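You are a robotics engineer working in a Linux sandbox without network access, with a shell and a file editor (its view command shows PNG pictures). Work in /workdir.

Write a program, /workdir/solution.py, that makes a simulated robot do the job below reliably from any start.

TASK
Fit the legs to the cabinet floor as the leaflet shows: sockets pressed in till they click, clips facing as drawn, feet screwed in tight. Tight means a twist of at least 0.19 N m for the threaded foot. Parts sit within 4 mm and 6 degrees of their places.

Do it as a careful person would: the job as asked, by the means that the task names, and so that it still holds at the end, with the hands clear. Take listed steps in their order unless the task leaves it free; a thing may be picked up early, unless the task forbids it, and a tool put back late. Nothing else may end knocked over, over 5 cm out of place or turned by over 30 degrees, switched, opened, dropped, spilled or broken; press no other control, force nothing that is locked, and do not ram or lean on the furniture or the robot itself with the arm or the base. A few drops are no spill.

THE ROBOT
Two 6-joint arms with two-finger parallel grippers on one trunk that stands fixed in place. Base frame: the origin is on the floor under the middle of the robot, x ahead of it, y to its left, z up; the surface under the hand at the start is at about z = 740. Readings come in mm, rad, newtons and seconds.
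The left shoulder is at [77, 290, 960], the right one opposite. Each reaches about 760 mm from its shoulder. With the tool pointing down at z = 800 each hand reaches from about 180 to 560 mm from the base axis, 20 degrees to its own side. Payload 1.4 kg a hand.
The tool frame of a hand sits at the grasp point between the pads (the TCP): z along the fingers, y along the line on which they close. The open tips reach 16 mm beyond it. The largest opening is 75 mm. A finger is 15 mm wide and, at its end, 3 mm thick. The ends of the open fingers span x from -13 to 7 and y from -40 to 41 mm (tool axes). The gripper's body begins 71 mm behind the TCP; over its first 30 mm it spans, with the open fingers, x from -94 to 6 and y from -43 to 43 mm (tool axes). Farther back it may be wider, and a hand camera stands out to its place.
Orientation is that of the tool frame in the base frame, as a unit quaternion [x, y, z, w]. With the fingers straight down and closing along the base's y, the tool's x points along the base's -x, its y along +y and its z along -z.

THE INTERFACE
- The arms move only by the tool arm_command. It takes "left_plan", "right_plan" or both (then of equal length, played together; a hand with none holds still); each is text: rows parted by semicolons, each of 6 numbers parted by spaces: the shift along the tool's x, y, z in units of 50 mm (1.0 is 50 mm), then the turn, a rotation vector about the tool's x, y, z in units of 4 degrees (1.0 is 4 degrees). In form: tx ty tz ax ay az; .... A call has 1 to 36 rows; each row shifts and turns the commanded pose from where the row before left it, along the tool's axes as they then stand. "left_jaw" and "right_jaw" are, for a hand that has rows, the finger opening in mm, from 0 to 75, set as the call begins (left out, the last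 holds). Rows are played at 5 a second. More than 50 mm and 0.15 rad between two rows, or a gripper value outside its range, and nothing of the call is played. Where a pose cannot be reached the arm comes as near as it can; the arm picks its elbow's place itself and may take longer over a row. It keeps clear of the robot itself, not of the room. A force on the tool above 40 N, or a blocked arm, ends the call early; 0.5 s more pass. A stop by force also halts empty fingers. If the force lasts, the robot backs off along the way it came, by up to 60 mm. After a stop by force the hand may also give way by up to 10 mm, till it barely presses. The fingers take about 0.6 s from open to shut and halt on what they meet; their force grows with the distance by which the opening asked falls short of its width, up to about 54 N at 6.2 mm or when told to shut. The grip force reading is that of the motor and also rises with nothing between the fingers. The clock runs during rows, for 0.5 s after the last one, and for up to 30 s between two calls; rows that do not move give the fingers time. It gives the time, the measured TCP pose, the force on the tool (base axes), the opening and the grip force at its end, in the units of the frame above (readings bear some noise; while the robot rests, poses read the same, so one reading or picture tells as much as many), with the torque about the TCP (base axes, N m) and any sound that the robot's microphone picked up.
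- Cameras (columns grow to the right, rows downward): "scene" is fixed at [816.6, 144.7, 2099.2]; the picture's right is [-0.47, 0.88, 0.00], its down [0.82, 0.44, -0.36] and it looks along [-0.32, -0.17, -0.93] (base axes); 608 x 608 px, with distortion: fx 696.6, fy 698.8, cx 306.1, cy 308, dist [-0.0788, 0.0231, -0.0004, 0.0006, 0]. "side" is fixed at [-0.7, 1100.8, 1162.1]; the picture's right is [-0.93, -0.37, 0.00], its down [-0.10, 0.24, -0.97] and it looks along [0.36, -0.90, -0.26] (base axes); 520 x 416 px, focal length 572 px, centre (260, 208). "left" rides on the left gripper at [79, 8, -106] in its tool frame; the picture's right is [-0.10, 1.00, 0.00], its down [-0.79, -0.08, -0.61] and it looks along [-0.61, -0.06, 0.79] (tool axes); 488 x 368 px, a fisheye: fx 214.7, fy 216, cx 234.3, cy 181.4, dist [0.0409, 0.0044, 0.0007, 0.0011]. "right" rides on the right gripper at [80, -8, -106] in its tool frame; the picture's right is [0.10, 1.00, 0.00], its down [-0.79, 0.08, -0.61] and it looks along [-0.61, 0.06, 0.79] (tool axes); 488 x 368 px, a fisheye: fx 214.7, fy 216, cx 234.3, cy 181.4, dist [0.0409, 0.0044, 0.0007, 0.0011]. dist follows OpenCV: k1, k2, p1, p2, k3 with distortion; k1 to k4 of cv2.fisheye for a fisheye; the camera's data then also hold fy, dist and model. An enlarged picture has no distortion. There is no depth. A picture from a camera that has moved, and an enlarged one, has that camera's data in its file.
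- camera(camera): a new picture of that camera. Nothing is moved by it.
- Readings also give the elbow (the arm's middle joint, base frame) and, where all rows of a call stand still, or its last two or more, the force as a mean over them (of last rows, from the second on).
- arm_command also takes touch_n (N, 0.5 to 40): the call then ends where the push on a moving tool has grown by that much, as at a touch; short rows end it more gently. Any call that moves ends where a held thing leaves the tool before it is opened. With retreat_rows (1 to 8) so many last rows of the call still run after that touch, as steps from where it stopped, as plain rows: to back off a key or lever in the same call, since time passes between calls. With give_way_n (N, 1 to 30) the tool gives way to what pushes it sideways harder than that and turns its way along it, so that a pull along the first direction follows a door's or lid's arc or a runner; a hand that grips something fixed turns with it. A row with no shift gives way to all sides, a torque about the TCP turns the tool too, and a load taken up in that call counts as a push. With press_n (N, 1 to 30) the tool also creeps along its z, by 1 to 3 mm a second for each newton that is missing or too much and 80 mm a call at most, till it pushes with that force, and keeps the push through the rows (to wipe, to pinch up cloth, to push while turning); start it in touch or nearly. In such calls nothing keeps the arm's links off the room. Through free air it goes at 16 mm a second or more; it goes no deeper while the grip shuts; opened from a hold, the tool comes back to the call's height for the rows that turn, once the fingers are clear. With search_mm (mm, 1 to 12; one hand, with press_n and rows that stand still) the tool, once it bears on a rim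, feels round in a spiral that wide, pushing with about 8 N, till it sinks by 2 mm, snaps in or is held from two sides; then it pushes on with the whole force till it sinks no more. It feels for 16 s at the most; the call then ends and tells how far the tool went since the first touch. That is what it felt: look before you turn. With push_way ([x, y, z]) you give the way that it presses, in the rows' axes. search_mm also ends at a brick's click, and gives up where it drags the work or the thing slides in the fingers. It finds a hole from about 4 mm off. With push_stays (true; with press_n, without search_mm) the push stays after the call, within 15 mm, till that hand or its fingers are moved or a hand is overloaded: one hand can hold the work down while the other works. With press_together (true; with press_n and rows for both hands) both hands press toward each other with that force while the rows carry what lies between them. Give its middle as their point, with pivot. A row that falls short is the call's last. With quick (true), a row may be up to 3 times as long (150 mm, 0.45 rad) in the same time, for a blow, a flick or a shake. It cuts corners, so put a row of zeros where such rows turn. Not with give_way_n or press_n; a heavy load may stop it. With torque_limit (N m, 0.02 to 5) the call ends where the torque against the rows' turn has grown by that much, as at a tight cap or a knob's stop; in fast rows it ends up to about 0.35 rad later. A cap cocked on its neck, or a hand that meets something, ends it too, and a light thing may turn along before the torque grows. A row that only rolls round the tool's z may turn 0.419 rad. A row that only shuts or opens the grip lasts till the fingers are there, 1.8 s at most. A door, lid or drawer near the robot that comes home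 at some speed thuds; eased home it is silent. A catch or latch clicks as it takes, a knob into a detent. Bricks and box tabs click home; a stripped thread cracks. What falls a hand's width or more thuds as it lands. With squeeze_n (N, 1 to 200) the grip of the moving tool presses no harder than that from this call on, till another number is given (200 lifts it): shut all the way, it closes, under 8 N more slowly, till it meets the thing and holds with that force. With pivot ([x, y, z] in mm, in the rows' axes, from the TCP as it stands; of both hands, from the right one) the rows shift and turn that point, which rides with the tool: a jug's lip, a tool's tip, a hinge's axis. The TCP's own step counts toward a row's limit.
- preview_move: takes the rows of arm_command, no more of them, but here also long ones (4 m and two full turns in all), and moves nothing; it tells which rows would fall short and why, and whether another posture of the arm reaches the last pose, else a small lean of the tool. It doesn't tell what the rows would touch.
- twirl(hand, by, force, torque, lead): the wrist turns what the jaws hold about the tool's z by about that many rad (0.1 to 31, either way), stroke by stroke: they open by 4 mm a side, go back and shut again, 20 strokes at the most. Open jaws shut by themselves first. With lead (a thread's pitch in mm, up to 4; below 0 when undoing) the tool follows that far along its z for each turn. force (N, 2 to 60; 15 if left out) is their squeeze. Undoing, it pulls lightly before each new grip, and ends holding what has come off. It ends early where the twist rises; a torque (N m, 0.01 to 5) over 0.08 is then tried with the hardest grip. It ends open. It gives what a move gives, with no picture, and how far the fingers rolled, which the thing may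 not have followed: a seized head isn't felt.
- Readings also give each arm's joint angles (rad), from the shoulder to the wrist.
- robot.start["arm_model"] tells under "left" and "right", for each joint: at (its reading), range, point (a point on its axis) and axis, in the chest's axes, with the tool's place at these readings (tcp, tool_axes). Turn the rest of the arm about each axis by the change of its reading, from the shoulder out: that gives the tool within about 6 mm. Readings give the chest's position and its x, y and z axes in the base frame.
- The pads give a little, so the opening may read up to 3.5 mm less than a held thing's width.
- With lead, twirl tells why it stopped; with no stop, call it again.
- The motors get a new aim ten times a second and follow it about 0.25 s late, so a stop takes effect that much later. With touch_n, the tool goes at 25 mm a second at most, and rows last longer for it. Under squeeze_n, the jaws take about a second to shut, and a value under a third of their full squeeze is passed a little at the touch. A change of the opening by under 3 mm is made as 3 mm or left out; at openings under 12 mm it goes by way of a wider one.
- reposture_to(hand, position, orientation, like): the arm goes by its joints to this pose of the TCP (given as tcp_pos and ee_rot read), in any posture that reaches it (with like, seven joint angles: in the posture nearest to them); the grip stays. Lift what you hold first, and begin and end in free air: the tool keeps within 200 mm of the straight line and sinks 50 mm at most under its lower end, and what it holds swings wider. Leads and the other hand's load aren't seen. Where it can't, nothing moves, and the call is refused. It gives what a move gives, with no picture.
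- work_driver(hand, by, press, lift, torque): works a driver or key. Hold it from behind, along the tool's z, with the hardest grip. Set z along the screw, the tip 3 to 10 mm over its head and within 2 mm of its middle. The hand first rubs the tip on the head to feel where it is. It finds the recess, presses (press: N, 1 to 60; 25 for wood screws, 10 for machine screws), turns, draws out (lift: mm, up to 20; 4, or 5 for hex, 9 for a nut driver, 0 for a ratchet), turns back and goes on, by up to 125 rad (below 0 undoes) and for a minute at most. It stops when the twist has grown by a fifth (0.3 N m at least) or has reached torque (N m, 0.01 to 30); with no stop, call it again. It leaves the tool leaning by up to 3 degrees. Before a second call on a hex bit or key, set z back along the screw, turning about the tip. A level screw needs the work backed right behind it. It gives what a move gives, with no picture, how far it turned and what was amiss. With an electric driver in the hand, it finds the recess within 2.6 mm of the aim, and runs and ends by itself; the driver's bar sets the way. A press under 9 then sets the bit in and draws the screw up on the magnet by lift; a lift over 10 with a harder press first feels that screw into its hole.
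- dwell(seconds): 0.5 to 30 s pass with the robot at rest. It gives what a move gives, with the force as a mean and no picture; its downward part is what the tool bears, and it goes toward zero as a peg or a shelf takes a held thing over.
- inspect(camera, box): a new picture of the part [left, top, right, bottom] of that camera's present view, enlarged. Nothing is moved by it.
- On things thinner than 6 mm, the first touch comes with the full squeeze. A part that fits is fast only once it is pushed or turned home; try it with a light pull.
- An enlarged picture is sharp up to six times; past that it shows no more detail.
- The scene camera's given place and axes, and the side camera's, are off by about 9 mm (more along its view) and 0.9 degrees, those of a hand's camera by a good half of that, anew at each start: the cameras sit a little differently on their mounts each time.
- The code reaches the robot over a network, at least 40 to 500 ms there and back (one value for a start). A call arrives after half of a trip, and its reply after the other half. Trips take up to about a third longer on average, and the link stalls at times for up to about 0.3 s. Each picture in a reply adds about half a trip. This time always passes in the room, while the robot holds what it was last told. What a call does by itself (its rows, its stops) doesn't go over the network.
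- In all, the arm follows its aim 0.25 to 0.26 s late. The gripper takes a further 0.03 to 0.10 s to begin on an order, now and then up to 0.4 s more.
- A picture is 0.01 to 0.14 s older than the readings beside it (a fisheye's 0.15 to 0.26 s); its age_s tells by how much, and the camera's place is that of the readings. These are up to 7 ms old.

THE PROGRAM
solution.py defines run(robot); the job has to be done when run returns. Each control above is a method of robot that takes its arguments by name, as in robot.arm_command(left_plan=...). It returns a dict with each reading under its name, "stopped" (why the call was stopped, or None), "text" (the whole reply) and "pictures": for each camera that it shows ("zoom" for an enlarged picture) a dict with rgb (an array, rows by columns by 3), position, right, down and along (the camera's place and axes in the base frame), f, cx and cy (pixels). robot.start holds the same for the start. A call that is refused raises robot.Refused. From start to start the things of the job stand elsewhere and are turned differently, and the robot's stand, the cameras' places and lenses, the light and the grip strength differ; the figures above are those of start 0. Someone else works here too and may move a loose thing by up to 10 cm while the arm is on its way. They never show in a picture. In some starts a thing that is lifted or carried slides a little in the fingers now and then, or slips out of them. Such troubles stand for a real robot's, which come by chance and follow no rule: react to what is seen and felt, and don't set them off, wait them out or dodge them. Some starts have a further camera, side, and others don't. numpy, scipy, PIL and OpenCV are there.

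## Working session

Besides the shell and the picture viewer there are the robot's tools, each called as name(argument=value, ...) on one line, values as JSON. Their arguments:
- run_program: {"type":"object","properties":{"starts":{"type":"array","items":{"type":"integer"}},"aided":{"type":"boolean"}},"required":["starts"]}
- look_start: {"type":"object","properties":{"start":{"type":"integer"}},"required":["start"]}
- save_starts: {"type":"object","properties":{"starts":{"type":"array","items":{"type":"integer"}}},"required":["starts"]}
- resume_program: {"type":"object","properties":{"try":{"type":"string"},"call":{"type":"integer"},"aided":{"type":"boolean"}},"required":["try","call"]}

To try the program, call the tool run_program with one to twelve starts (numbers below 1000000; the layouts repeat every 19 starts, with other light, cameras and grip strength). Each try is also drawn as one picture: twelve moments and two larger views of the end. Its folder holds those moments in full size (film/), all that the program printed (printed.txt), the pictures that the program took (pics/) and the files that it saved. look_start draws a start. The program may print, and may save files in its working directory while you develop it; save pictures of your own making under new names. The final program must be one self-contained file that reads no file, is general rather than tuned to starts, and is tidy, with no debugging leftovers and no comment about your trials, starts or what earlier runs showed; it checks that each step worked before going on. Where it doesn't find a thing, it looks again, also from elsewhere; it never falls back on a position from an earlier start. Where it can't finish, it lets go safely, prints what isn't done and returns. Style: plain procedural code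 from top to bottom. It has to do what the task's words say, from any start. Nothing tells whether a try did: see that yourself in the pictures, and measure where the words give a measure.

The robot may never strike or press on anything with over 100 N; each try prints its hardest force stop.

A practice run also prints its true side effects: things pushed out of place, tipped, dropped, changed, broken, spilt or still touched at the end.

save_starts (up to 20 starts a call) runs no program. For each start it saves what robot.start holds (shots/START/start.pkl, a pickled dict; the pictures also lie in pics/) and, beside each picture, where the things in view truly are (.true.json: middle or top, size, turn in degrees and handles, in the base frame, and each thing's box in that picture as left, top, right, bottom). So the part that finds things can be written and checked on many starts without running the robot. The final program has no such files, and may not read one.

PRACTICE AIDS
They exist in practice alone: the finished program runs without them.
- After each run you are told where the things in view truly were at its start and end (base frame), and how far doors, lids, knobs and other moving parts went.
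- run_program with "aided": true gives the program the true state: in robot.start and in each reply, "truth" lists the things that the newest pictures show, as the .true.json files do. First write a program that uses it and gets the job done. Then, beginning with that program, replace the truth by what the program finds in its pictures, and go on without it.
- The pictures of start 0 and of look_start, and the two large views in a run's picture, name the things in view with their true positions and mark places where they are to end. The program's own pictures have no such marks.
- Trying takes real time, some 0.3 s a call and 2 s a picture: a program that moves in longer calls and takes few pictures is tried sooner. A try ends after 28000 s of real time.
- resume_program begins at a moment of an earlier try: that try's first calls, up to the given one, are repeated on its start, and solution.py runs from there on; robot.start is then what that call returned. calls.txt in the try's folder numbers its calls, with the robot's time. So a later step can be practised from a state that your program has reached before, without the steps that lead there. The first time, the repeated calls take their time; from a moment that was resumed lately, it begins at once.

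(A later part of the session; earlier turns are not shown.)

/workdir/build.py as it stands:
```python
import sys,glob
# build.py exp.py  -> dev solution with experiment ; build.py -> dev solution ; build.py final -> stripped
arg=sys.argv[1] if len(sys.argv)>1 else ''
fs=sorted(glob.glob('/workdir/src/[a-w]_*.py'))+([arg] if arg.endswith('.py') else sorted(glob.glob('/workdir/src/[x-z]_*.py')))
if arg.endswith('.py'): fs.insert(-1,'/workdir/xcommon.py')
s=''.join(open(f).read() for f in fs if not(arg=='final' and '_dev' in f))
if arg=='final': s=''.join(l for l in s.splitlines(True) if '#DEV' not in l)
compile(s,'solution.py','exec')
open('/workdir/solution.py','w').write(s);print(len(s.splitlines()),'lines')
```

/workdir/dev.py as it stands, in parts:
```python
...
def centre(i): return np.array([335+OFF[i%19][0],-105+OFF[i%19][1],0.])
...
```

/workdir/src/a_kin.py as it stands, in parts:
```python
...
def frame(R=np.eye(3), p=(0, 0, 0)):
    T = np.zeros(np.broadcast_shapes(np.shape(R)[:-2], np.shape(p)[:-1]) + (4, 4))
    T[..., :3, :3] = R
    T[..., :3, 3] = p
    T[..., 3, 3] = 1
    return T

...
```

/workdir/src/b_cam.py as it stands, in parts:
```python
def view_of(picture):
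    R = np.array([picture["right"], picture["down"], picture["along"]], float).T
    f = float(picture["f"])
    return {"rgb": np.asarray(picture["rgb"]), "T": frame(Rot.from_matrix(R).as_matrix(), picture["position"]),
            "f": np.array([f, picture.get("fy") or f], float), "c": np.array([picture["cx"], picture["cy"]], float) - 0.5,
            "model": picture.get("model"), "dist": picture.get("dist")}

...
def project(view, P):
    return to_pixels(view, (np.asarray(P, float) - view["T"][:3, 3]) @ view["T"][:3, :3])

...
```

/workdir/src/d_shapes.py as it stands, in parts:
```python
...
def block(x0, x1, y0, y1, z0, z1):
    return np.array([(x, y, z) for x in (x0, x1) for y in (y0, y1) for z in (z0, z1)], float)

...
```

```bash
cd /workdir; sed -n '60,84p' runs/034_start47/calls.txt | cut -c1-60 | tr '\n' ';'; cat > x12.py <<'E'
def run(robot):
    v=view_of(robot.camera(camera='scene')['pictures']['scene']);v['T']=frame(p=-centre(47))@v['T']
    uv=project(v,block(-190,190,-260,300,750,800));z=robot.inspect(camera='scene',box=[int(a) for a in(*uv.min(0),*uv.max(0))])
    cv2.imwrite('z.png',z['pictures']['zoom']['rgb'][...,::-1])
E
python3 build.py x12.py
```

```text
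60 107.8 s camera;61 110.4 s arm_command;62 112.0 s arm_command;63 112.2 s camera;64 113.8 s arm_command;65 115.1 s arm_command;66 115.9 s reposture_to;67 117.0 s arm_command;68 118.9 s arm_command;69 121.5 s arm_command;70 123.1 s arm_command;71 124.5 s arm_command;72 126.2 s arm_command;73 127.1 s reposture_to;74 128.2 s arm_command;75 129.4 s arm_command;76 132.1 s arm_command;77 133.6 s arm_command;78 135.1 s arm_command;79 136.5 s arm_command;80 137.7 s arm_command;81 138.6 s reposture_to;82 139.7 s arm_command;83 141.5 s arm_command;84 144.2 s arm_command;1591 lines
```

resume_program(try="034_start47", call=67)

```text
start 47: the program ran to its end; ended at 118 s after 2 calls; force stops 1, the hardest at 40 N; side effects: ul socket1 is still touched; picture: runs/035_start47/film.png
truly, at the start (base frame, mm): leg tube middle [478.0, 207.0, 804.0], turned -90.0 degrees; leg tube middle [478.0, -317.0, 804.0], turned -90.0 degrees; leg tube middle [327.0, 287.0, 804.0], turned 34.0 degrees; leg tube middle [544.0, -317.0, 804.0], turned -90.0 degrees; kickboard clip middle [325.0, 378.0, 759.0], turned 83.0 degrees; kickboard clip middle [294.0, -394.0, 759.0], turned 103.0 degrees; kickboard clip middle [403.0, 351.0, 759.0], turned 119.0 degrees; kickboard clip middle [385.0, -416.0, 759.0], turned -84.0 degrees; leg socket middle [306.0, 210.0, 772.0], turned 116.0 degrees; threaded foot middle [482.0, 325.0, 774.0], turned 178.0 degrees; leg socket middle [294.0, -316.0, 772.0], turned -13.0 degrees; threaded foot middle [472.0, -400.0, 774.0], turned -90.0 degrees; leg socket middle [400.0, 217.0, 772.0], turned -90.0 degrees; threaded foot middle [563.0, 368.0, 774.0], turned 161.0 degrees; leg socket middle [400.0, -327.0, 772.0],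 turned -90.0 degrees; threaded foot middle [542.0, -428.0, 774.0], turned -1.0 degrees
truly, at the end (base frame, mm): leg tube middle [478.0, 207.0, 804.0], turned -90.0 degrees; leg tube middle [478.0, -317.0, 804.0], turned -90.0 degrees; leg tube middle [327.0, 287.0, 804.0], turned 33.0 degrees; leg tube middle [544.0, -317.0, 804.0], turned -90.0 degrees; kickboard clip middle [325.0, 378.0, 759.0], turned 83.0 degrees; kickboard clip middle [294.0, -394.0, 759.0], turned 103.0 degrees; kickboard clip middle [403.0, 351.0, 759.0], turned 119.0 degrees; kickboard clip middle [385.0, -416.0, 759.0], turned -84.0 degrees; leg socket middle [521.0, 107.0, 784.0], turned 16.0 degrees; threaded foot middle [482.0, 325.0, 774.0], turned 178.0 degrees; leg socket middle [294.0, -316.0, 772.0], turned -13.0 degrees; threaded foot middle [472.0, -400.0, 774.0], turned -90.0 degrees; leg socket middle [400.0, 217.0, 772.0], turned -90.0 degrees; threaded foot middle [563.0, 368.0, 774.0], turned 161.0 degrees; leg socket middle [400.0, -327.0, 772.0], turned -90.0 degrees; threaded foot middle [542.0, -428.0, 774.0], turned -1.0 degrees
```

```bash
cd /workdir; wc -l src/*.py; cat build.py; nproc; free -g
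```

```text
run 025 (start 14): first 4 sockets OK with k_travel,l_survey,m_handle,n_screw,y_run,z_dev; dev.json {until,resume}; log in runs/*/log.txt
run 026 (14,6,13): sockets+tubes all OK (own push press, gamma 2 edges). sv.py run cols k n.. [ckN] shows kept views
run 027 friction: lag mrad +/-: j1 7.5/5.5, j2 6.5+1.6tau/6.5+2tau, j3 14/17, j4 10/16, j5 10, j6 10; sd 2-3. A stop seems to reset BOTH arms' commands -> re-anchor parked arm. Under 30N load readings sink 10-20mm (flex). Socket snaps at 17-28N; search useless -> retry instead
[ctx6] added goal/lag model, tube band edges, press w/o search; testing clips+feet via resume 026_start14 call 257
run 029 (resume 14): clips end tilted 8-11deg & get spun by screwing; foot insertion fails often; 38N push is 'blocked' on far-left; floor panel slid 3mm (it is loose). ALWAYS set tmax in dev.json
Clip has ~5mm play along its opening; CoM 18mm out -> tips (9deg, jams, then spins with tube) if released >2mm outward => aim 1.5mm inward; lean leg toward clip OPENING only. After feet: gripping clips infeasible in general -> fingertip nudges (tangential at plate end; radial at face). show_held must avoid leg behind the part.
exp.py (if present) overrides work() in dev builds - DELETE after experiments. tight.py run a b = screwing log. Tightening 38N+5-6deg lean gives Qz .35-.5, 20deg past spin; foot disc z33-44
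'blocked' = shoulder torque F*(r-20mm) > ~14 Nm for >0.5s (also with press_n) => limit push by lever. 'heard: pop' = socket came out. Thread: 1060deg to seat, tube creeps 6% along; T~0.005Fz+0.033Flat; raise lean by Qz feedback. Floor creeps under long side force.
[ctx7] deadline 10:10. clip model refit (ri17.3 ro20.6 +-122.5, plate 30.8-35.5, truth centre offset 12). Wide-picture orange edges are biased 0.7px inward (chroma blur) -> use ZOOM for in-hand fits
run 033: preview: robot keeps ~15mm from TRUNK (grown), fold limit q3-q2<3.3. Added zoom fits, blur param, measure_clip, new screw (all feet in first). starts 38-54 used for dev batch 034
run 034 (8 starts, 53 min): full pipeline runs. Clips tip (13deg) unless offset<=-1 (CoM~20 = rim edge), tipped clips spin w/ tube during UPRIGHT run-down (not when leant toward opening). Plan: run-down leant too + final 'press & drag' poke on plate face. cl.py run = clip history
   97 src/a_kin.py
   56 src/b_cam.py
   25 src/b_dev.py
  131 src/c_fit.py
   98 src/d_shapes.py
   49 src/e_locate.py
   83 src/f_arm.py
   88 src/g_move.py
   70 src/h_look.py
  170 src/i_find.py
  193 src/j_plan.py
   54 src/k_travel.py
   68 src/l_survey.py
  253 src/m_handle.py
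  101 src/n_screw.py
   87 src/y_run.py
   42 src/z_dev.py
 1665 total
import sys,glob
# build.py exp.py  -> dev solution with experiment ; build.py -> dev solution ; build.py final -> stripped
arg=sys.argv[1] if len(sys.argv)>1 else ''
fs=sorted(glob.glob('/workdir/src/[a-w]_*.py'))+([arg] if arg.endswith('.py') else sorted(glob.glob('/workdir/src/[x-z]_*.py')))
if arg.endswith('.py'): fs.insert(-1,'/workdir/xcommon.py')
s=''.join(open(f).read() for f in fs if not(arg=='final' and '_dev' in f))
if arg=='final': s=''.join(l for l in s.splitlines(True) if '#DEV' not in l)
compile(s,'solution.py','exec')
open('/workdir/solution.py','w').write(s);print(len(s.splitlines()),'lines')
2
               total        used        free      shared  buff/cache   available
Mem:               3           0           3           0           0           3
Swap:              0           0           0
```

```bash
cd /workdir; cat src/a_kin.py src/b_cam.py src/b_dev.py src/c_fit.py src/d_shapes.py src/e_locate.py
```

```text
import cv2
import numpy as np
from scipy.spatial import ConvexHull
from scipy.spatial.transform import Rotation as Rot

UP = np.array([0.0, 0.0, 1.0])

def frame(R=np.eye(3), p=(0, 0, 0)):
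    T = np.zeros(np.broadcast_shapes(np.shape(R)[:-2], np.shape(p)[:-1]) + (4, 4))
    T[..., :3, :3] = R
    T[..., :3, 3] = p
    T[..., 3, 3] = 1
    return T

def turn(v):
    v = np.array(v, float)
    return Rot.from_rotvec(v.reshape(-1, 3)).as_matrix().reshape(v.shape + (3,))

def turn_of(R):
    return Rot.from_matrix(np.reshape(R, (-1, 3, 3))).as_rotvec().reshape(np.shape(R)[:-1])

def unit(v):
    return v / (np.linalg.norm(v, axis=-1, keepdims=True) + 1e-12)

def moved(T, P):
    P = np.asarray(P, float)
    return P @ np.swapaxes(T[..., :3, :3], -1, -2) + (T[..., None, :3, 3] if P.ndim > 1 else T[..., :3, 3])

def nudge(x):
    return frame(turn(x[..., 3:]), x[..., :3])

def gap(A, B):
    """The nudge, in A's axes, that takes frame A to frame B."""
    D = np.linalg.inv(A) @ B
    return np.concatenate([D[..., :3, 3], turn_of(D[..., :3, :3])], -1)

def raised(T, by):
    return frame(p=np.multiply.outer(by, UP)) @ T

def read_chain(start, hand):
    model = start["arm_model"][hand]
    used = [i for i, a in enumerate(model["axis"]) if np.linalg.norm(a) > 0.5]
    origin = np.round(np.array(start["chest position"], float))
    axis, point = unit(np.array(model["axis"], float)[used]), np.array(model["point"])[used] + origin
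    twist = np.zeros((6, 4, 4))
    twist[:, :3, :3] = np.cross(np.eye(3), axis[:, None])
    twist[:, :3, 3] = np.cross(point, axis)
    axes = Rot.from_matrix(np.array(model["tool_axes"], float).T).as_matrix()
    chain = {"used": used, "at": np.array(model["at"])[used], "range": np.array(model["range"])[used],
             "point": point, "axis": axis, "twist": twist, "tool": frame(axes, np.array(model["tcp"]) + origin)}
    return dict(chain, upright=skeleton(chain, np.zeros(6)))

def skeleton(chain, q):
    """The tool's pose, and the axis of each joint with a point on it."""
    d = (q - chain["at"])[..., None, None]
    links = np.eye(4) + np.sin(d) * chain["twist"] + (1 - np.cos(d)) * (chain["twist"] @ chain["twist"])
    for i in range(1, 6):
        links[..., i, :, :] = links[..., i - 1, :, :] @ links[..., i, :, :]
    axes = (links[..., :3, :3] @ chain["axis"][..., None])[..., 0]
    points = (links[..., :3, :3] @ chain["point"][..., None])[..., 0] + links[..., :3, 3]
    return links[..., 5, :, :] @ chain["tool"], axes, points

def forward(chain, q):
    """The tool's pose and its Jacobian in the base's axes."""
    T, axes, points = skeleton(chain, q)
    return T, np.swapaxes(np.concatenate([np.cross(axes, T[..., None, :3, 3] - points), axes], -1), -1, -2)

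def solve_joints(chain, goal):
    """Closed-form joint angles of an arm with a turning base, three parallel hinges and two wrist joints."""
    T, axes, points = chain["upright"]
    base, shoulder, elbow, hinge = points[:4]
    wrist = np.array([points[5, 0], base[1], points[5, 2]])
    x, y, z = np.moveaxis(moved(goal @ np.linalg.inv(T), wrist) - base, -1, 0)
    heading = np.arctan2(y, x)
    M = turn(np.multiply.outer(-heading, UP)) @ goal[..., :3, :3] @ T[:3, :3].T
    s = np.sign(axes[4, 0])
    slant = np.arctan2(s * M[..., 0, 1], s * M[..., 2, 1]) % (2 * np.pi)
    last, fore, upper = wrist[2] - hinge[2], (hinge - elbow)[[0, 2]], elbow[2] - shoulder[2]
    out = np.hypot(x, y) + base[0] - shoulder[0] - last * np.sin(slant)
    up = z + base[2] - shoulder[2] - last * np.cos(slant)
    length = np.hypot(*fore)
    bend = np.arccos(np.clip((out ** 2 + up ** 2 - upper ** 2 - length ** 2) / (2 * upper * length), -1, 1))
    q2 = np.arctan2(out, up) - np.arctan2(length * np.sin(bend), upper + length * np.cos(bend))
    q3 = bend - np.arctan2(*fore)
    return np.stack([heading * np.sign(axes[0, 2]), q2, q3, slant - q2 - q3, np.arccos(np.clip(M[..., 1, 1], -1, 1)),
                     np.arctan2(s * M[..., 1, 0], -s * M[..., 1, 2])], -1)

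def inverse(chain, goal):
    """Joint angles for one pose or many, with the small skews of the true axes worked in."""
    q = solve_joints(chain, goal)
    better = solve_joints(chain, goal @ np.linalg.inv(skeleton(chain, q)[0]) @ goal)
    return np.where(np.abs(better - q).max(-1, keepdims=True) < 0.05, better, q)

def leeway(chain, q):
    """How far the tightest joint is from its stop, or the arm from full stretch or fold; below 0 is out of reach."""
    stops = np.minimum(q - chain["range"][:, 0], chain["range"][:, 1] - q).min(-1)
    return np.minimum.reduce([stops, (q[..., 2] - 0.45) / 2, 3.3 + q[..., 1] - q[..., 2]])

def view_of(picture):
    R = np.array([picture["right"], picture["down"], picture["along"]], float).T
    f = float(picture["f"])
    return {"rgb": np.asarray(picture["rgb"]), "T": frame(Rot.from_matrix(R).as_matrix(), picture["position"]),
            "f": np.array([f, picture.get("fy") or f], float), "c": np.array([picture["cx"], picture["cy"]], float) - 0.5,
            "model": picture.get("model"), "dist": picture.get("dist")}

def to_pixels(view, P):
    """Points in the camera's own axes -> pixels."""
    x, y, z = P[..., 0], P[..., 1], P[..., 2]
    if view["model"] == "fisheye":
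        k = view["dist"]
        r = np.hypot(x, y) + 1e-9
        t = np.arctan2(r, z)
        t2 = t * t
        s = t * (1 + t2 * (k[0] + t2 * (k[1] + t2 * (k[2] + t2 * k[3])))) / r
        x, y = x * s, y * s
    else:
        z = np.maximum(z, 1.0)
        x, y = x / z, y / z
        if view["dist"] is not None:
            k1, k2, p1, p2, k3 = view["dist"]
            r2 = np.minimum(x * x + y * y, 2.0)
            s = 1 + r2 * (k1 + r2 * (k2 + r2 * k3))
            x, y = x * s + 2 * p1 * x * y + p2 * (r2 + 2 * x * x), y * s + p1 * (r2 + 2 * y * y) + 2 * p2 * x * y
    return np.stack([x, y], -1) * view["f"] + view["c"]

def project(view, P):
    return to_pixels(view, (np.asarray(P, float) - view["T"][:3, 3]) @ view["T"][:3, :3])

def rays(view, uv):
    """Pixels -> unit directions in the base frame."""
    xy = (np.asarray(uv, float) - view["c"]) / view["f"]
    if view["model"] == "fisheye":
        k = view["dist"]
        r = np.linalg.norm(xy, axis=-1, keepdims=True) + 1e-9
        t = r.copy()
        for _ in range(12):
            t2 = t * t
            t = r / (1 + t2 * (k[0] + t2 * (k[1] + t2 * (k[2] + t2 * k[3]))))
        d = np.concatenate([xy / r * np.sin(t), np.cos(t)], -1)
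    else:
        d = np.concatenate([xy, np.ones_like(xy[..., :1])], -1)
        for _ in range(8 if view["dist"] is not None else 0):
            d[..., :2] += (uv - to_pixels(view, d)) / view["f"]
        d /= np.linalg.norm(d, axis=-1, keepdims=True)
    return d @ view["T"][:3, :3].T

def on_level(view, uv, z):
    d, o = rays(view, uv), view["T"][:3, 3]
    return o + d * ((z - o[2]) / np.minimum(d[..., 2:], -1e-3))

def sample(image, uv):
    uv = np.asarray(uv, np.float32)
    return cv2.remap(image, uv[..., 0], uv[..., 1], cv2.INTER_LINEAR, borderMode=cv2.BORDER_REPLICATE)
import pickle, time, os  #DEV
np.set_printoptions(suppress=True, precision=2, linewidth=200)  #DEV
KEPT, DEV = [], {"robot": None, "log": None, "centre": None}  #DEV
def keep(view):  #DEV
    view["n"] = getattr(DEV["robot"], "n", 0)  #DEV
    KEPT.append(view)  #DEV
def log(*a):  #DEV
    r = DEV["robot"]  #DEV
    print(*(["#%d t%.0f c%.0f" % (r.n, r.clock, time.process_time())] if r else []), *a, file=DEV["log"], flush=True)  #DEV
def show(x): return "(%.1f %.1f %.1f | %.1f %.1f %.1f)" % (*x[:3], *np.degrees(x[3:]))  #DEV
def notes(r): return [l for l in r["text"].split("\n") if not l.startswith(("left_", "right_", "clock", "chest")) and "joints allow" not in l and not l.startswith(("stops so", "stopped in"))]  #DEV
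def rep(arm, tag=""):  #DEV
    r, h = arm["reply"], arm["hand"]  #DEV
    log(tag, h[0], true_pose(arm)[:3, 3].round(1), "F", r.get(h + "_mean force", r[h + "_wrist_force"]), "Q", r[h + "_torque"], "w", r[h + "_gripper_width"], (r["stopped"] or "")[28:110], notes(r) or "")  #DEV
def versus(part, tag="", fresh=False):  #DEV
    r = DEV["robot"]  #DEV
    if not r or not r.truth: return  #DEV
    if fresh: r.camera(camera="scene")  #DEV
    kind, T = part["kind"], part["T"]  #DEV
    mid = moved(T, [12 * (kind == "clip"), 0, HEIGHT[kind] / 2])  #DEV
    ts = [t for t in r.truth if kind in t["name"]]  #DEV
    if not ts: return log("   truth", tag, kind, "not seen")  #DEV
    t = min(ts, key=lambda t: np.linalg.norm(np.array(t["centre"]) - DEV["centre"] - mid))  #DEV
    yaw = np.degrees(np.arctan2(T[1, 0], T[0, 0])) + 90  #DEV
    log("   truth", tag, kind, np.array(t["centre"]) - DEV["centre"], "est-truth", (mid - t["centre"] + DEV["centre"]).round(1), "tilt %s/%.1f" % (t["tilt"], np.degrees(np.arccos(min(1, T[2, 2])))), "yaw %s" % t["yaw"] + ("/%.1f" % ((yaw + 180) % 360 - 180) if kind == "clip" else ""), t["foot_top_z"])  #DEV

BLUE, GREY, ORANGE, DARK = range(4)

def layers(view):
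    """Images in which the floor, the board, a clip and a black part stand above what lies round them."""
    if "layers" not in view:
        v = np.log(cv2.GaussianBlur(view["rgb"].astype(np.float32), (0, 0), 0.6) + 60)
        view["layers"] = np.dstack([v[..., 2], v[..., 1], v[..., 0] - 0.7 * v[..., 1] - 0.3 * v[..., 2], 1.2 * v[..., 2] - 2.2 * v[..., 0]])
    return view["layers"]

def in_sight(view, uv, margin=3):
    h, w = view["rgb"].shape[:2]
    ok = (uv[..., 0] > margin) & (uv[..., 0] < w - 1 - margin) & (uv[..., 1] > margin) & (uv[..., 1] < h - 1 - margin)
    if view["model"] == "fisheye":
        ok &= np.linalg.norm((uv - view["c"]) / view["f"], axis=-1) < 1.13
    if "hidden" in view:
        ij = np.clip(np.round(uv), 0, [w - 1, h - 1]).astype(int)
        ok &= view["hidden"][ij[..., 1], ij[..., 0]] == 0
    return ok

def hull_order(V, eye):
    """Indices of a convex piece's corners that form its outline as seen from eye."""
    d = V - eye
    z = unit(unit(d).mean(0))
    x = unit(np.cross(z, np.eye(3)[np.abs(z).argmin()]))
    flat = np.stack([d @ x, d @ np.cross(z, x)], 1) / np.maximum(d @ z, 1e-3)[:, None]
    return cv2.convexHull((1000 * flat).astype(np.float32), returnPoints=False)[:, 0]

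def sight_planes(V, eye):
    """Outline corners of a convex piece, and the outward normals of the planes from eye through its outline."""
    ring = V[hull_order(V, eye)]
    n = unit(np.cross(ring - eye, np.roll(ring, -1, 0) - eye))
    return ring, n * -np.sign(n @ (V.mean(0) - eye))[:, None]

def outline(pieces, eye, layer, step=1.5):
    """Edge points of the silhouette of several convex pieces: places, outward ways, layers."""
    cones = [sight_planes(V, eye) for V in pieces]
    points, ways = [], []
    for i, (ring, n) in enumerate(cones):
        side = np.roll(ring, -1, 0) - ring
        seen = np.linalg.norm(np.cross(side, unit(ring - eye)), axis=1) + 1e-9
        ends = np.cumsum(seen)
        at = np.arange(step / 2, ends[-1], step)
        k = np.searchsorted(ends, at)
        P = ring[k] + side[k] * (1 - (ends[k] - at) / seen[k])[:, None]
        free = np.ones(len(P), bool)
        for j, (_, m) in enumerate(cones):
            if j != i:
                free &= ((P + 0.6 * n[k] - eye) @ m.T).max(1) > 0
        points.append(P[free])
        ways.append(n[k][free])
    P = np.vstack(points)
    return P, np.vstack(ways), np.full(len(P), layer)

def paint(view, pieces, T=np.eye(4), grow=0):
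    """Mask of the pixels that convex pieces cover."""
    mask = np.zeros(view["rgb"].shape[:2], np.uint8)
    for V in pieces:
        V = moved(T, V)
        if view["model"] != "fisheye" and ((V - view["T"][:3, 3]) @ view["T"][:3, 2]).max() < 5:
            continue
        ring = V[hull_order(V, view["T"][:3, 3])]
        t = np.arange(12 if len(ring) < 12 else 3)[None, :, None] / (12 if len(ring) < 12 else 3)
        P = ring[:, None] + t * (np.roll(ring, -1, 0) - ring)[:, None]
        uv = np.clip(project(view, P.reshape(-1, 3)), -8000, 8000)
        cv2.fillPoly(mask, [np.round(8 * uv).astype(np.int32)], 1, shift=3)
    return cv2.dilate(mask, cv2.getStructuringElement(cv2.MORPH_ELLIPSE, (2 * grow + 1,) * 2)) if grow else mask

def edge_pixels(view, P, way):
    """Pixels of edge points, the edges' normals in the picture, and pixels along these per mm of the points."""
    uv = project(view, P)
    G = np.stack([project(view, P + e) - uv for e in 0.01 * np.eye(3)], 2) / 0.01
    t = np.einsum("nij,nj->ni", G, np.cross(way, P - view["T"][:3, 3]))
    n = unit(np.stack([t[:, 1], -t[:, 0]], 1))
    n *= np.sign(np.einsum("ni,nij,nj->n", n, G, way))[:, None]
    return uv, n, np.einsum("ni,nij->nj", n, G)

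def find_drops(image, layer, uv, n, reach, least):
    """Along each normal, the offset and height of the best step down within reach."""
    steps = np.arange(-reach - 1.5, reach + 1.51, 0.5)
    t = np.stack([n[:, 1], -n[:, 0]], 1)
    at = uv[:, None] + steps[None, :, None] * n[:, None]
    rows = np.arange(len(uv))
    line = sum(sample(image, at + k * t[:, None])[rows, :, layer] for k in (-1, 0, 1)) / 3
    drop = line[:, :-4] - line[:, 4:]
    a, b, c = drop[:, :-2], drop[:, 1:-1], drop[:, 2:]
    merit = np.where((b >= a) & (b > c) & (b > least), np.abs(b) ** 0.7, 0) / (1 + (steps[3:-3] / reach) ** 2)
    i = merit.argmax(1)
    sign = np.where(layer == DARK, -1, 1)[:, None]
    near = sign * np.exp(2 * sign * line[rows[:, None], i[:, None] + np.arange(7)])
    slope = np.maximum(near[:, :-1] - near[:, 1:], 0) ** 2 + 1e-12
    offset = steps[i + 3] + slope @ np.linspace(-1.25, 1.25, 6) / slope.sum(1)
    return offset, np.where(merit[rows, i] > 0, b[rows, i], 0)

def fit_edges(views, edges_of, place, doubt, reaches, x=None, blur=0.0):
    """Fits the pose place(x) of a shape to the pictures, with x drawn toward 0 by its doubt.

    edges_of(eye) gives the shape's edges in its own frame; reaches are the search widths in pixels of each round;
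    blur is how many pixels the whole outline may seem swollen or shrunk.
    Gives x, the number of edge points matched, the number in sight, and the information matrix of x.
    """
    doubt = np.asarray(doubt, float)
    x = np.append(np.zeros(len(doubt)) if x is None else x, 0.0)
    prior = np.diag(np.append(1 / doubt ** 2, 1))
    for reach in reaches:
        T = place(x[:-1])
        slopes = [(place(x[:-1] + e) - T) / e.sum() for e in np.diag(1e-3 * doubt)]
        found = []
        for view in views:
            P, way, layer = edges_of(moved(np.linalg.inv(T), view["T"][:3, 3]))
            uv, n, G = edge_pixels(view, moved(T, P), way @ T[:3, :3].T)
            ok = in_sight(view, uv)
            if ok.any():
                uv = uv + blur * x[-1] * n
                offset, height = find_drops(layers(view), layer[ok], uv[ok], n[ok], reach, 0.06)
                J = np.stack([np.sum(G[ok] * moved(S, P[ok]), 1) for S in slopes], 1)
                found.append(np.column_stack([offset, height, J, np.full(len(J), blur)]))
                view["fit"] = (uv[ok], n[ok], offset, height)  #DEV
        if not found:
            return x[:-1], 0, 0, prior[:-1, :-1]
        found = np.vstack(found)
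        offset, height, J = found[:, 0], found[:, 1], found[:, 2:]
        scale = max(0.45 * reach, 0.9)
        d = np.zeros(len(x))
        for s in (2 * scale, 1.4 * scale, scale, scale):
            w = np.minimum(height / 0.2, 1) * np.maximum(0, 1 - ((offset - J @ d) / s) ** 2) ** 2 / scale ** 2
            H = J.T @ (J * w[:, None]) + prior
            d = np.linalg.solve(H, J.T @ (w * offset) - prior @ x)
        x = x + d
    DEV["swell"] = blur * x[-1]  #DEV
    return x[:-1], int(np.sum((height > 0) & (np.abs(offset - J @ d) < scale))), len(offset), H[:-1, :-1]

TABLE_Z, BOARD_Z, FLOOR_Z = 740.0, 752.0, 770.0
FLOOR_X, FLOOR_Y, GREEN = 132.0, 210.0, 18.0
BOARD = (-175.0, 144.5, -440.0, 440.0)
HOLE_X, HOLE_Y, HOLE_R = 85.0, 160.0, 17.5
HOLES = [(HOLE_X, HOLE_Y), (HOLE_X, -HOLE_Y), (-HOLE_X, HOLE_Y), (-HOLE_X, -HOLE_Y)]

def drum(r, z0, z1, n=32, top=None):
    t = np.arange(n) * 2 * np.pi / n
    return np.array([(s * np.cos(a), s * np.sin(a), z) for z, s in ((z0, r), (z1, top or r)) for a in t])

def block(x0, x1, y0, y1, z0, z1):
    return np.array([(x, y, z) for x in (x0, x1) for y in (y0, y1) for z in (z0, z1)], float)

def bevelled(x0, x1, y0, y1, z0, z1):
    return np.vstack([block(x0 + a, x1 - a, y0 + b, y1 - b, z0 + c, z1 - c) for a, b, c in 0.6 - 0.6 * np.eye(3)])

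def ring_piece(a0, a1):
    return np.array([(r * np.cos(a), r * np.sin(a), z) for a in np.radians([a0, a1]) for r in (17.3, 20.6) for z in (0, 14)])

# A part's frame lies at the middle of its underside, with z along its axis; a clip's plate faces its x.
SHAPES = {"socket": [drum(17, 0, 11), drum(28, 11, 14.5), drum(21.2, 14.5, 41, top=20.3)],
          "tube": [drum(16, 0, 105)],
          "foot": [np.vstack([drum(9, 0, 0)[:32], drum(11, 2, 33)]), drum(27.7, 33, 44)],
          "clip": [ring_piece(a, a + 17.5) for a in np.arange(14) * 17.5 - 122.5]
                  + [block(18.5, 31.5, -6.8, 6.8, 0, 14), bevelled(30.8, 35.5, -22, 22, 0, 14)]}
BAND_Z, BORE_R = 92.0, 12.1
HEIGHT = {kind: max(V[:, 2].max() for V in pieces) for kind, pieces in SHAPES.items()}
MIDDLE = {kind: np.array([8.0 * (kind == "clip"), 0, HEIGHT[kind] / 2]) for kind in SHAPES}
# The turns in degrees, about the part's x or y, in which it can rest on a level top.
RESTS = {"socket": [(0, 0), (0, 45), (0, 106), (0, 180)], "tube": [(0, 0), (0, 90)], "foot": [(0, 0), (0, 62), (0, 180)],
         "clip": [(0, 0), (0, 90), (90, 0), (0, -90)]}
FINGER = [(14, -5.7, 6.5, 2.4), (-16, -29, 10, 5.5), (-54, -50, 12, 25)]
SHELF = block(-80, 160, -430, 430, 750, 850)
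# What stands round the floor: the leaflet, the rag, the cloth, the back wall and the board's holders.
FIXTURES = ([np.array([(x, y, z) for y in (-135, 305) for x, z in ((168, 740), (375, 1005), (440, 740))], float),
             block(165, 350, -430, -165, 740, 805), block(-200, 200, -760, -465, 740, 760), block(470, 500, -900, 460, 740, 1150)]
            + [drum(r, BOARD_Z, BOARD_Z + h, 12) + [x, side * y, 0] for side in (-1, 1)
               for x, y, r, h in ((43, 262, 22, 10), (109, 262, 22, 10), (37, 345, 18, 22), (120, 345, 18, 22))])

def ground(x, y):
    """The height of the top that lies at x, y."""
    on_board = (x > BOARD[0]) & (x < BOARD[1]) & (y > BOARD[2]) & (y < BOARD[3])
    return np.where((np.abs(x) < FLOOR_X) & (np.abs(y) < FLOOR_Y), FLOOR_Z, np.where(on_board, BOARD_Z, TABLE_Z))

def resting(kind, rest, heading=0.0, x=0.0, y=0.0, z=None):
    """The pose of a part that rests in this way with its middle over x, y."""
    R = turn(heading * UP) @ turn(np.radians([*rest, 0]))
    low = (np.vstack(SHAPES[kind]) @ R[2]).min()
    return frame(R, np.r_[[x, y] - R[:2] @ MIDDLE[kind], (ground(x, y) if z is None else z) - low])

def middle(part):
    return moved(part["T"], MIDDLE[part["kind"]])

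def faces(V):
    """The planes that bound a convex piece, as rows of an outward normal and an offset."""
    return np.unique(np.round(ConvexHull(V).equations, 5), axis=0)

FACES = {kind: [faces(V) for V in pieces] for kind, pieces in SHAPES.items()}

def outside_by(kind, P):
    """About how far points in a part's frame lie outside it; below 0 is inside."""
    return np.min([(P @ F[:, :3].T + F[:, 3]).max(-1) for F in FACES[kind]], 0)

def finger_pieces(opening):
    """Both fingers in the tool frame, from sections of (z, back x, front x, thickness)."""
    rings = [[(x, opening / 2 + y, z) for x in (back, front) for y in (0, thick)] for z, back, front, thick in FINGER]
    return [np.array(a + b) * [1, side, 1] for side in (-1, 1) for a, b in zip(rings, rings[1:])]

def jaw_pieces(opening):
    return finger_pieces(opening) + [block(-70, 12, side * opening / 2, side * (opening / 2 + 26), -68, -54) for side in (-1, 1)]

PALM = [block(-70, 11, -43, 43, -68, -58), block(-94, 6, -43, 43, -101, -68), drum(32, -200, -90, 12) - [44, 0, 0]]
CAMERA = [block(74, 100, -22, 22, -130, -102), block(0, 85, -12, 12, -122, -110)]

def bench_edges(eye, open_holes):
    """Edges of the floor and its board that eye can see, in the floor's frame: places, outward ways, layers."""
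    parts = []
    def line(a, b, z, way, layer, step):
        n = int(np.hypot(b[0] - a[0], b[1] - a[1]) / step)
        P = np.linspace([*a, z], [*b, z], n + 2)[1:-1]
        parts.append(np.column_stack([P, np.tile([*way, 0, layer], (n, 1))]))
    white = FLOOR_Y - GREEN
    for s in (-1, 1):
        line((s * FLOOR_X, -FLOOR_Y), (s * FLOOR_X, white), FLOOR_Z, (s, 0), BLUE, 5)
    line((-FLOOR_X, -FLOOR_Y), (FLOOR_X, -FLOOR_Y), FLOOR_Z, (0, -1), BLUE, 4)
    line((-FLOOR_X, white), (FLOOR_X, white), FLOOR_Z, (0, 1), BLUE, 4)
    x0, x1, y0, y1 = BOARD
    for a, b, way in (((x0, y0), (x0, y1), (-1, 0)), ((x1, y0), (x1, y1), (1, 0)),
                      ((x0, y0), (x1, y0), (0, -1)), ((x0, y1), (x1, y1), (0, 1))):
        line(a, b, BOARD_Z, way, GREY, 6)
    for x, y in open_holes:
        way = drum(1, 0, 0, 24)[:24]
        parts.append(np.column_stack([HOLE_R * way + [x, y, FLOOR_Z], -way, np.full(24, BLUE)]))
    E = np.vstack(parts)
    through = E[:, :2] + (eye[:2] - E[:, :2]) * (FLOOR_Z + 2 - BOARD_Z) / (eye[2] - BOARD_Z)
    E = E[(E[:, 2] > BOARD_Z) | np.any(np.abs(through) > [FLOOR_X + 2, FLOOR_Y + 2], 1)]
    return E[:, :3], E[:, 3:6], E[:, 6].astype(int)

def find_floor(view):
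    """The frame that takes the base's coordinates to the floor's, roughly, from the white panel and its green edge."""
    step = 4.0
    x, y = np.meshgrid(np.arange(0, 900, step), np.arange(-650, 650, step), indexing="ij")
    rgb = np.log(sample(view["rgb"], project(view, np.dstack([x, y, np.full(x.shape, FLOOR_Z)]))).astype(np.float32) + 40)
    white, green = rgb[..., 2], np.clip(rgb[..., 1] - rgb[..., 0], -0.1, 0.3)
    u, v = np.meshgrid(*[step * np.arange(-70, 71)] * 2, indexing="ij")
    best = (-np.inf,)
    for yaw in np.radians(np.arange(-30, 31, 1.5)):
        a, b = np.abs(u * np.cos(yaw) + v * np.sin(yaw)), v * np.cos(yaw) - u * np.sin(yaw)
        out = np.maximum(a - FLOOR_X, np.maximum(b - FLOOR_Y + GREEN, -b - FLOOR_Y))
        inside, outside = (out < 0) & (out > -16), (out > 0) & (out < 16)
        stripe = (a < FLOOR_X) & (b > FLOOR_Y - GREEN) & (b < FLOOR_Y)
        merit = (cv2.filter2D(white, -1, inside / inside.sum() - outside / outside.sum())
                 + cv2.filter2D(green, -1, stripe / stripe.sum() - inside / inside.sum()))
        i = merit.argmax()
        best = max(best, (merit.flat[i], yaw, x.flat[i], y.flat[i]))
    return np.linalg.inv(frame(turn(best[1] * UP), [best[2], best[3], 0]))

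def locate(view, open_holes, doubt, sweep=0.0, about=np.eye(4)):
    """Corrects a camera's pose by the floor's and the board's edges in its picture.

    The doubt is that of a nudge of the frame `about` that rides with the camera; sweep is a turn to search over.
    Gives the edge points matched, those in sight and the nudge's information matrix.
    """
    pivot = view["T"] @ about
    edges = bench_edges(view["T"][:3, 3], open_holes)
    place = lambda x: pivot @ np.linalg.inv(pivot @ nudge(x))
    starts = [np.zeros(6)]
    if sweep:
        P, way, layer = (e[::2] for e in edges)
        uv, n, _ = edge_pixels(view, P, way)
        step = 4 / view["f"][0]
        across = np.arange(-sweep, sweep + 1e-6, step)
        turns = np.array([(a, b, c) for a in across for b in across for c in np.linspace(-0.6, 0.6, 5) * sweep])
        uv = to_pixels(view, moved(np.linalg.inv(view["T"]), P) @ turn(turns))
        drop = (sample(layers(view), uv - 4 * n) - sample(layers(view), uv + 4 * n))[:, np.arange(len(P)), layer]
        merit = np.sum(np.clip(drop, -0.3, 0.3) * in_sight(view, uv), 1)
        for _ in range(5):
            best = turns[merit.argmax()]
            starts.append(gap(pivot, view["T"] @ frame(turn(best)) @ about))
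            merit[np.linalg.norm(turns - best, axis=1) < 2.5 * step] = -1e9
    ways = [(14, 10, 8, 6, 4, 3, 2, 2)] if sweep else [(9, 6, 4, 3, 2, 2), (4, 3, 2, 2)]
    x, matched, seen, H = max((fit_edges([view], lambda eye: edges, place, doubt, reaches, x) for x in starts for reaches in ways),
                              key=lambda fit: fit[1])
    fit_edges([view], lambda eye: edges, place, doubt, (2,), x)  #DEV
    view["T"] = pivot @ nudge(x) @ np.linalg.inv(about)
    return matched, seen, H - np.diag(1 / np.asarray(doubt) ** 2)
```

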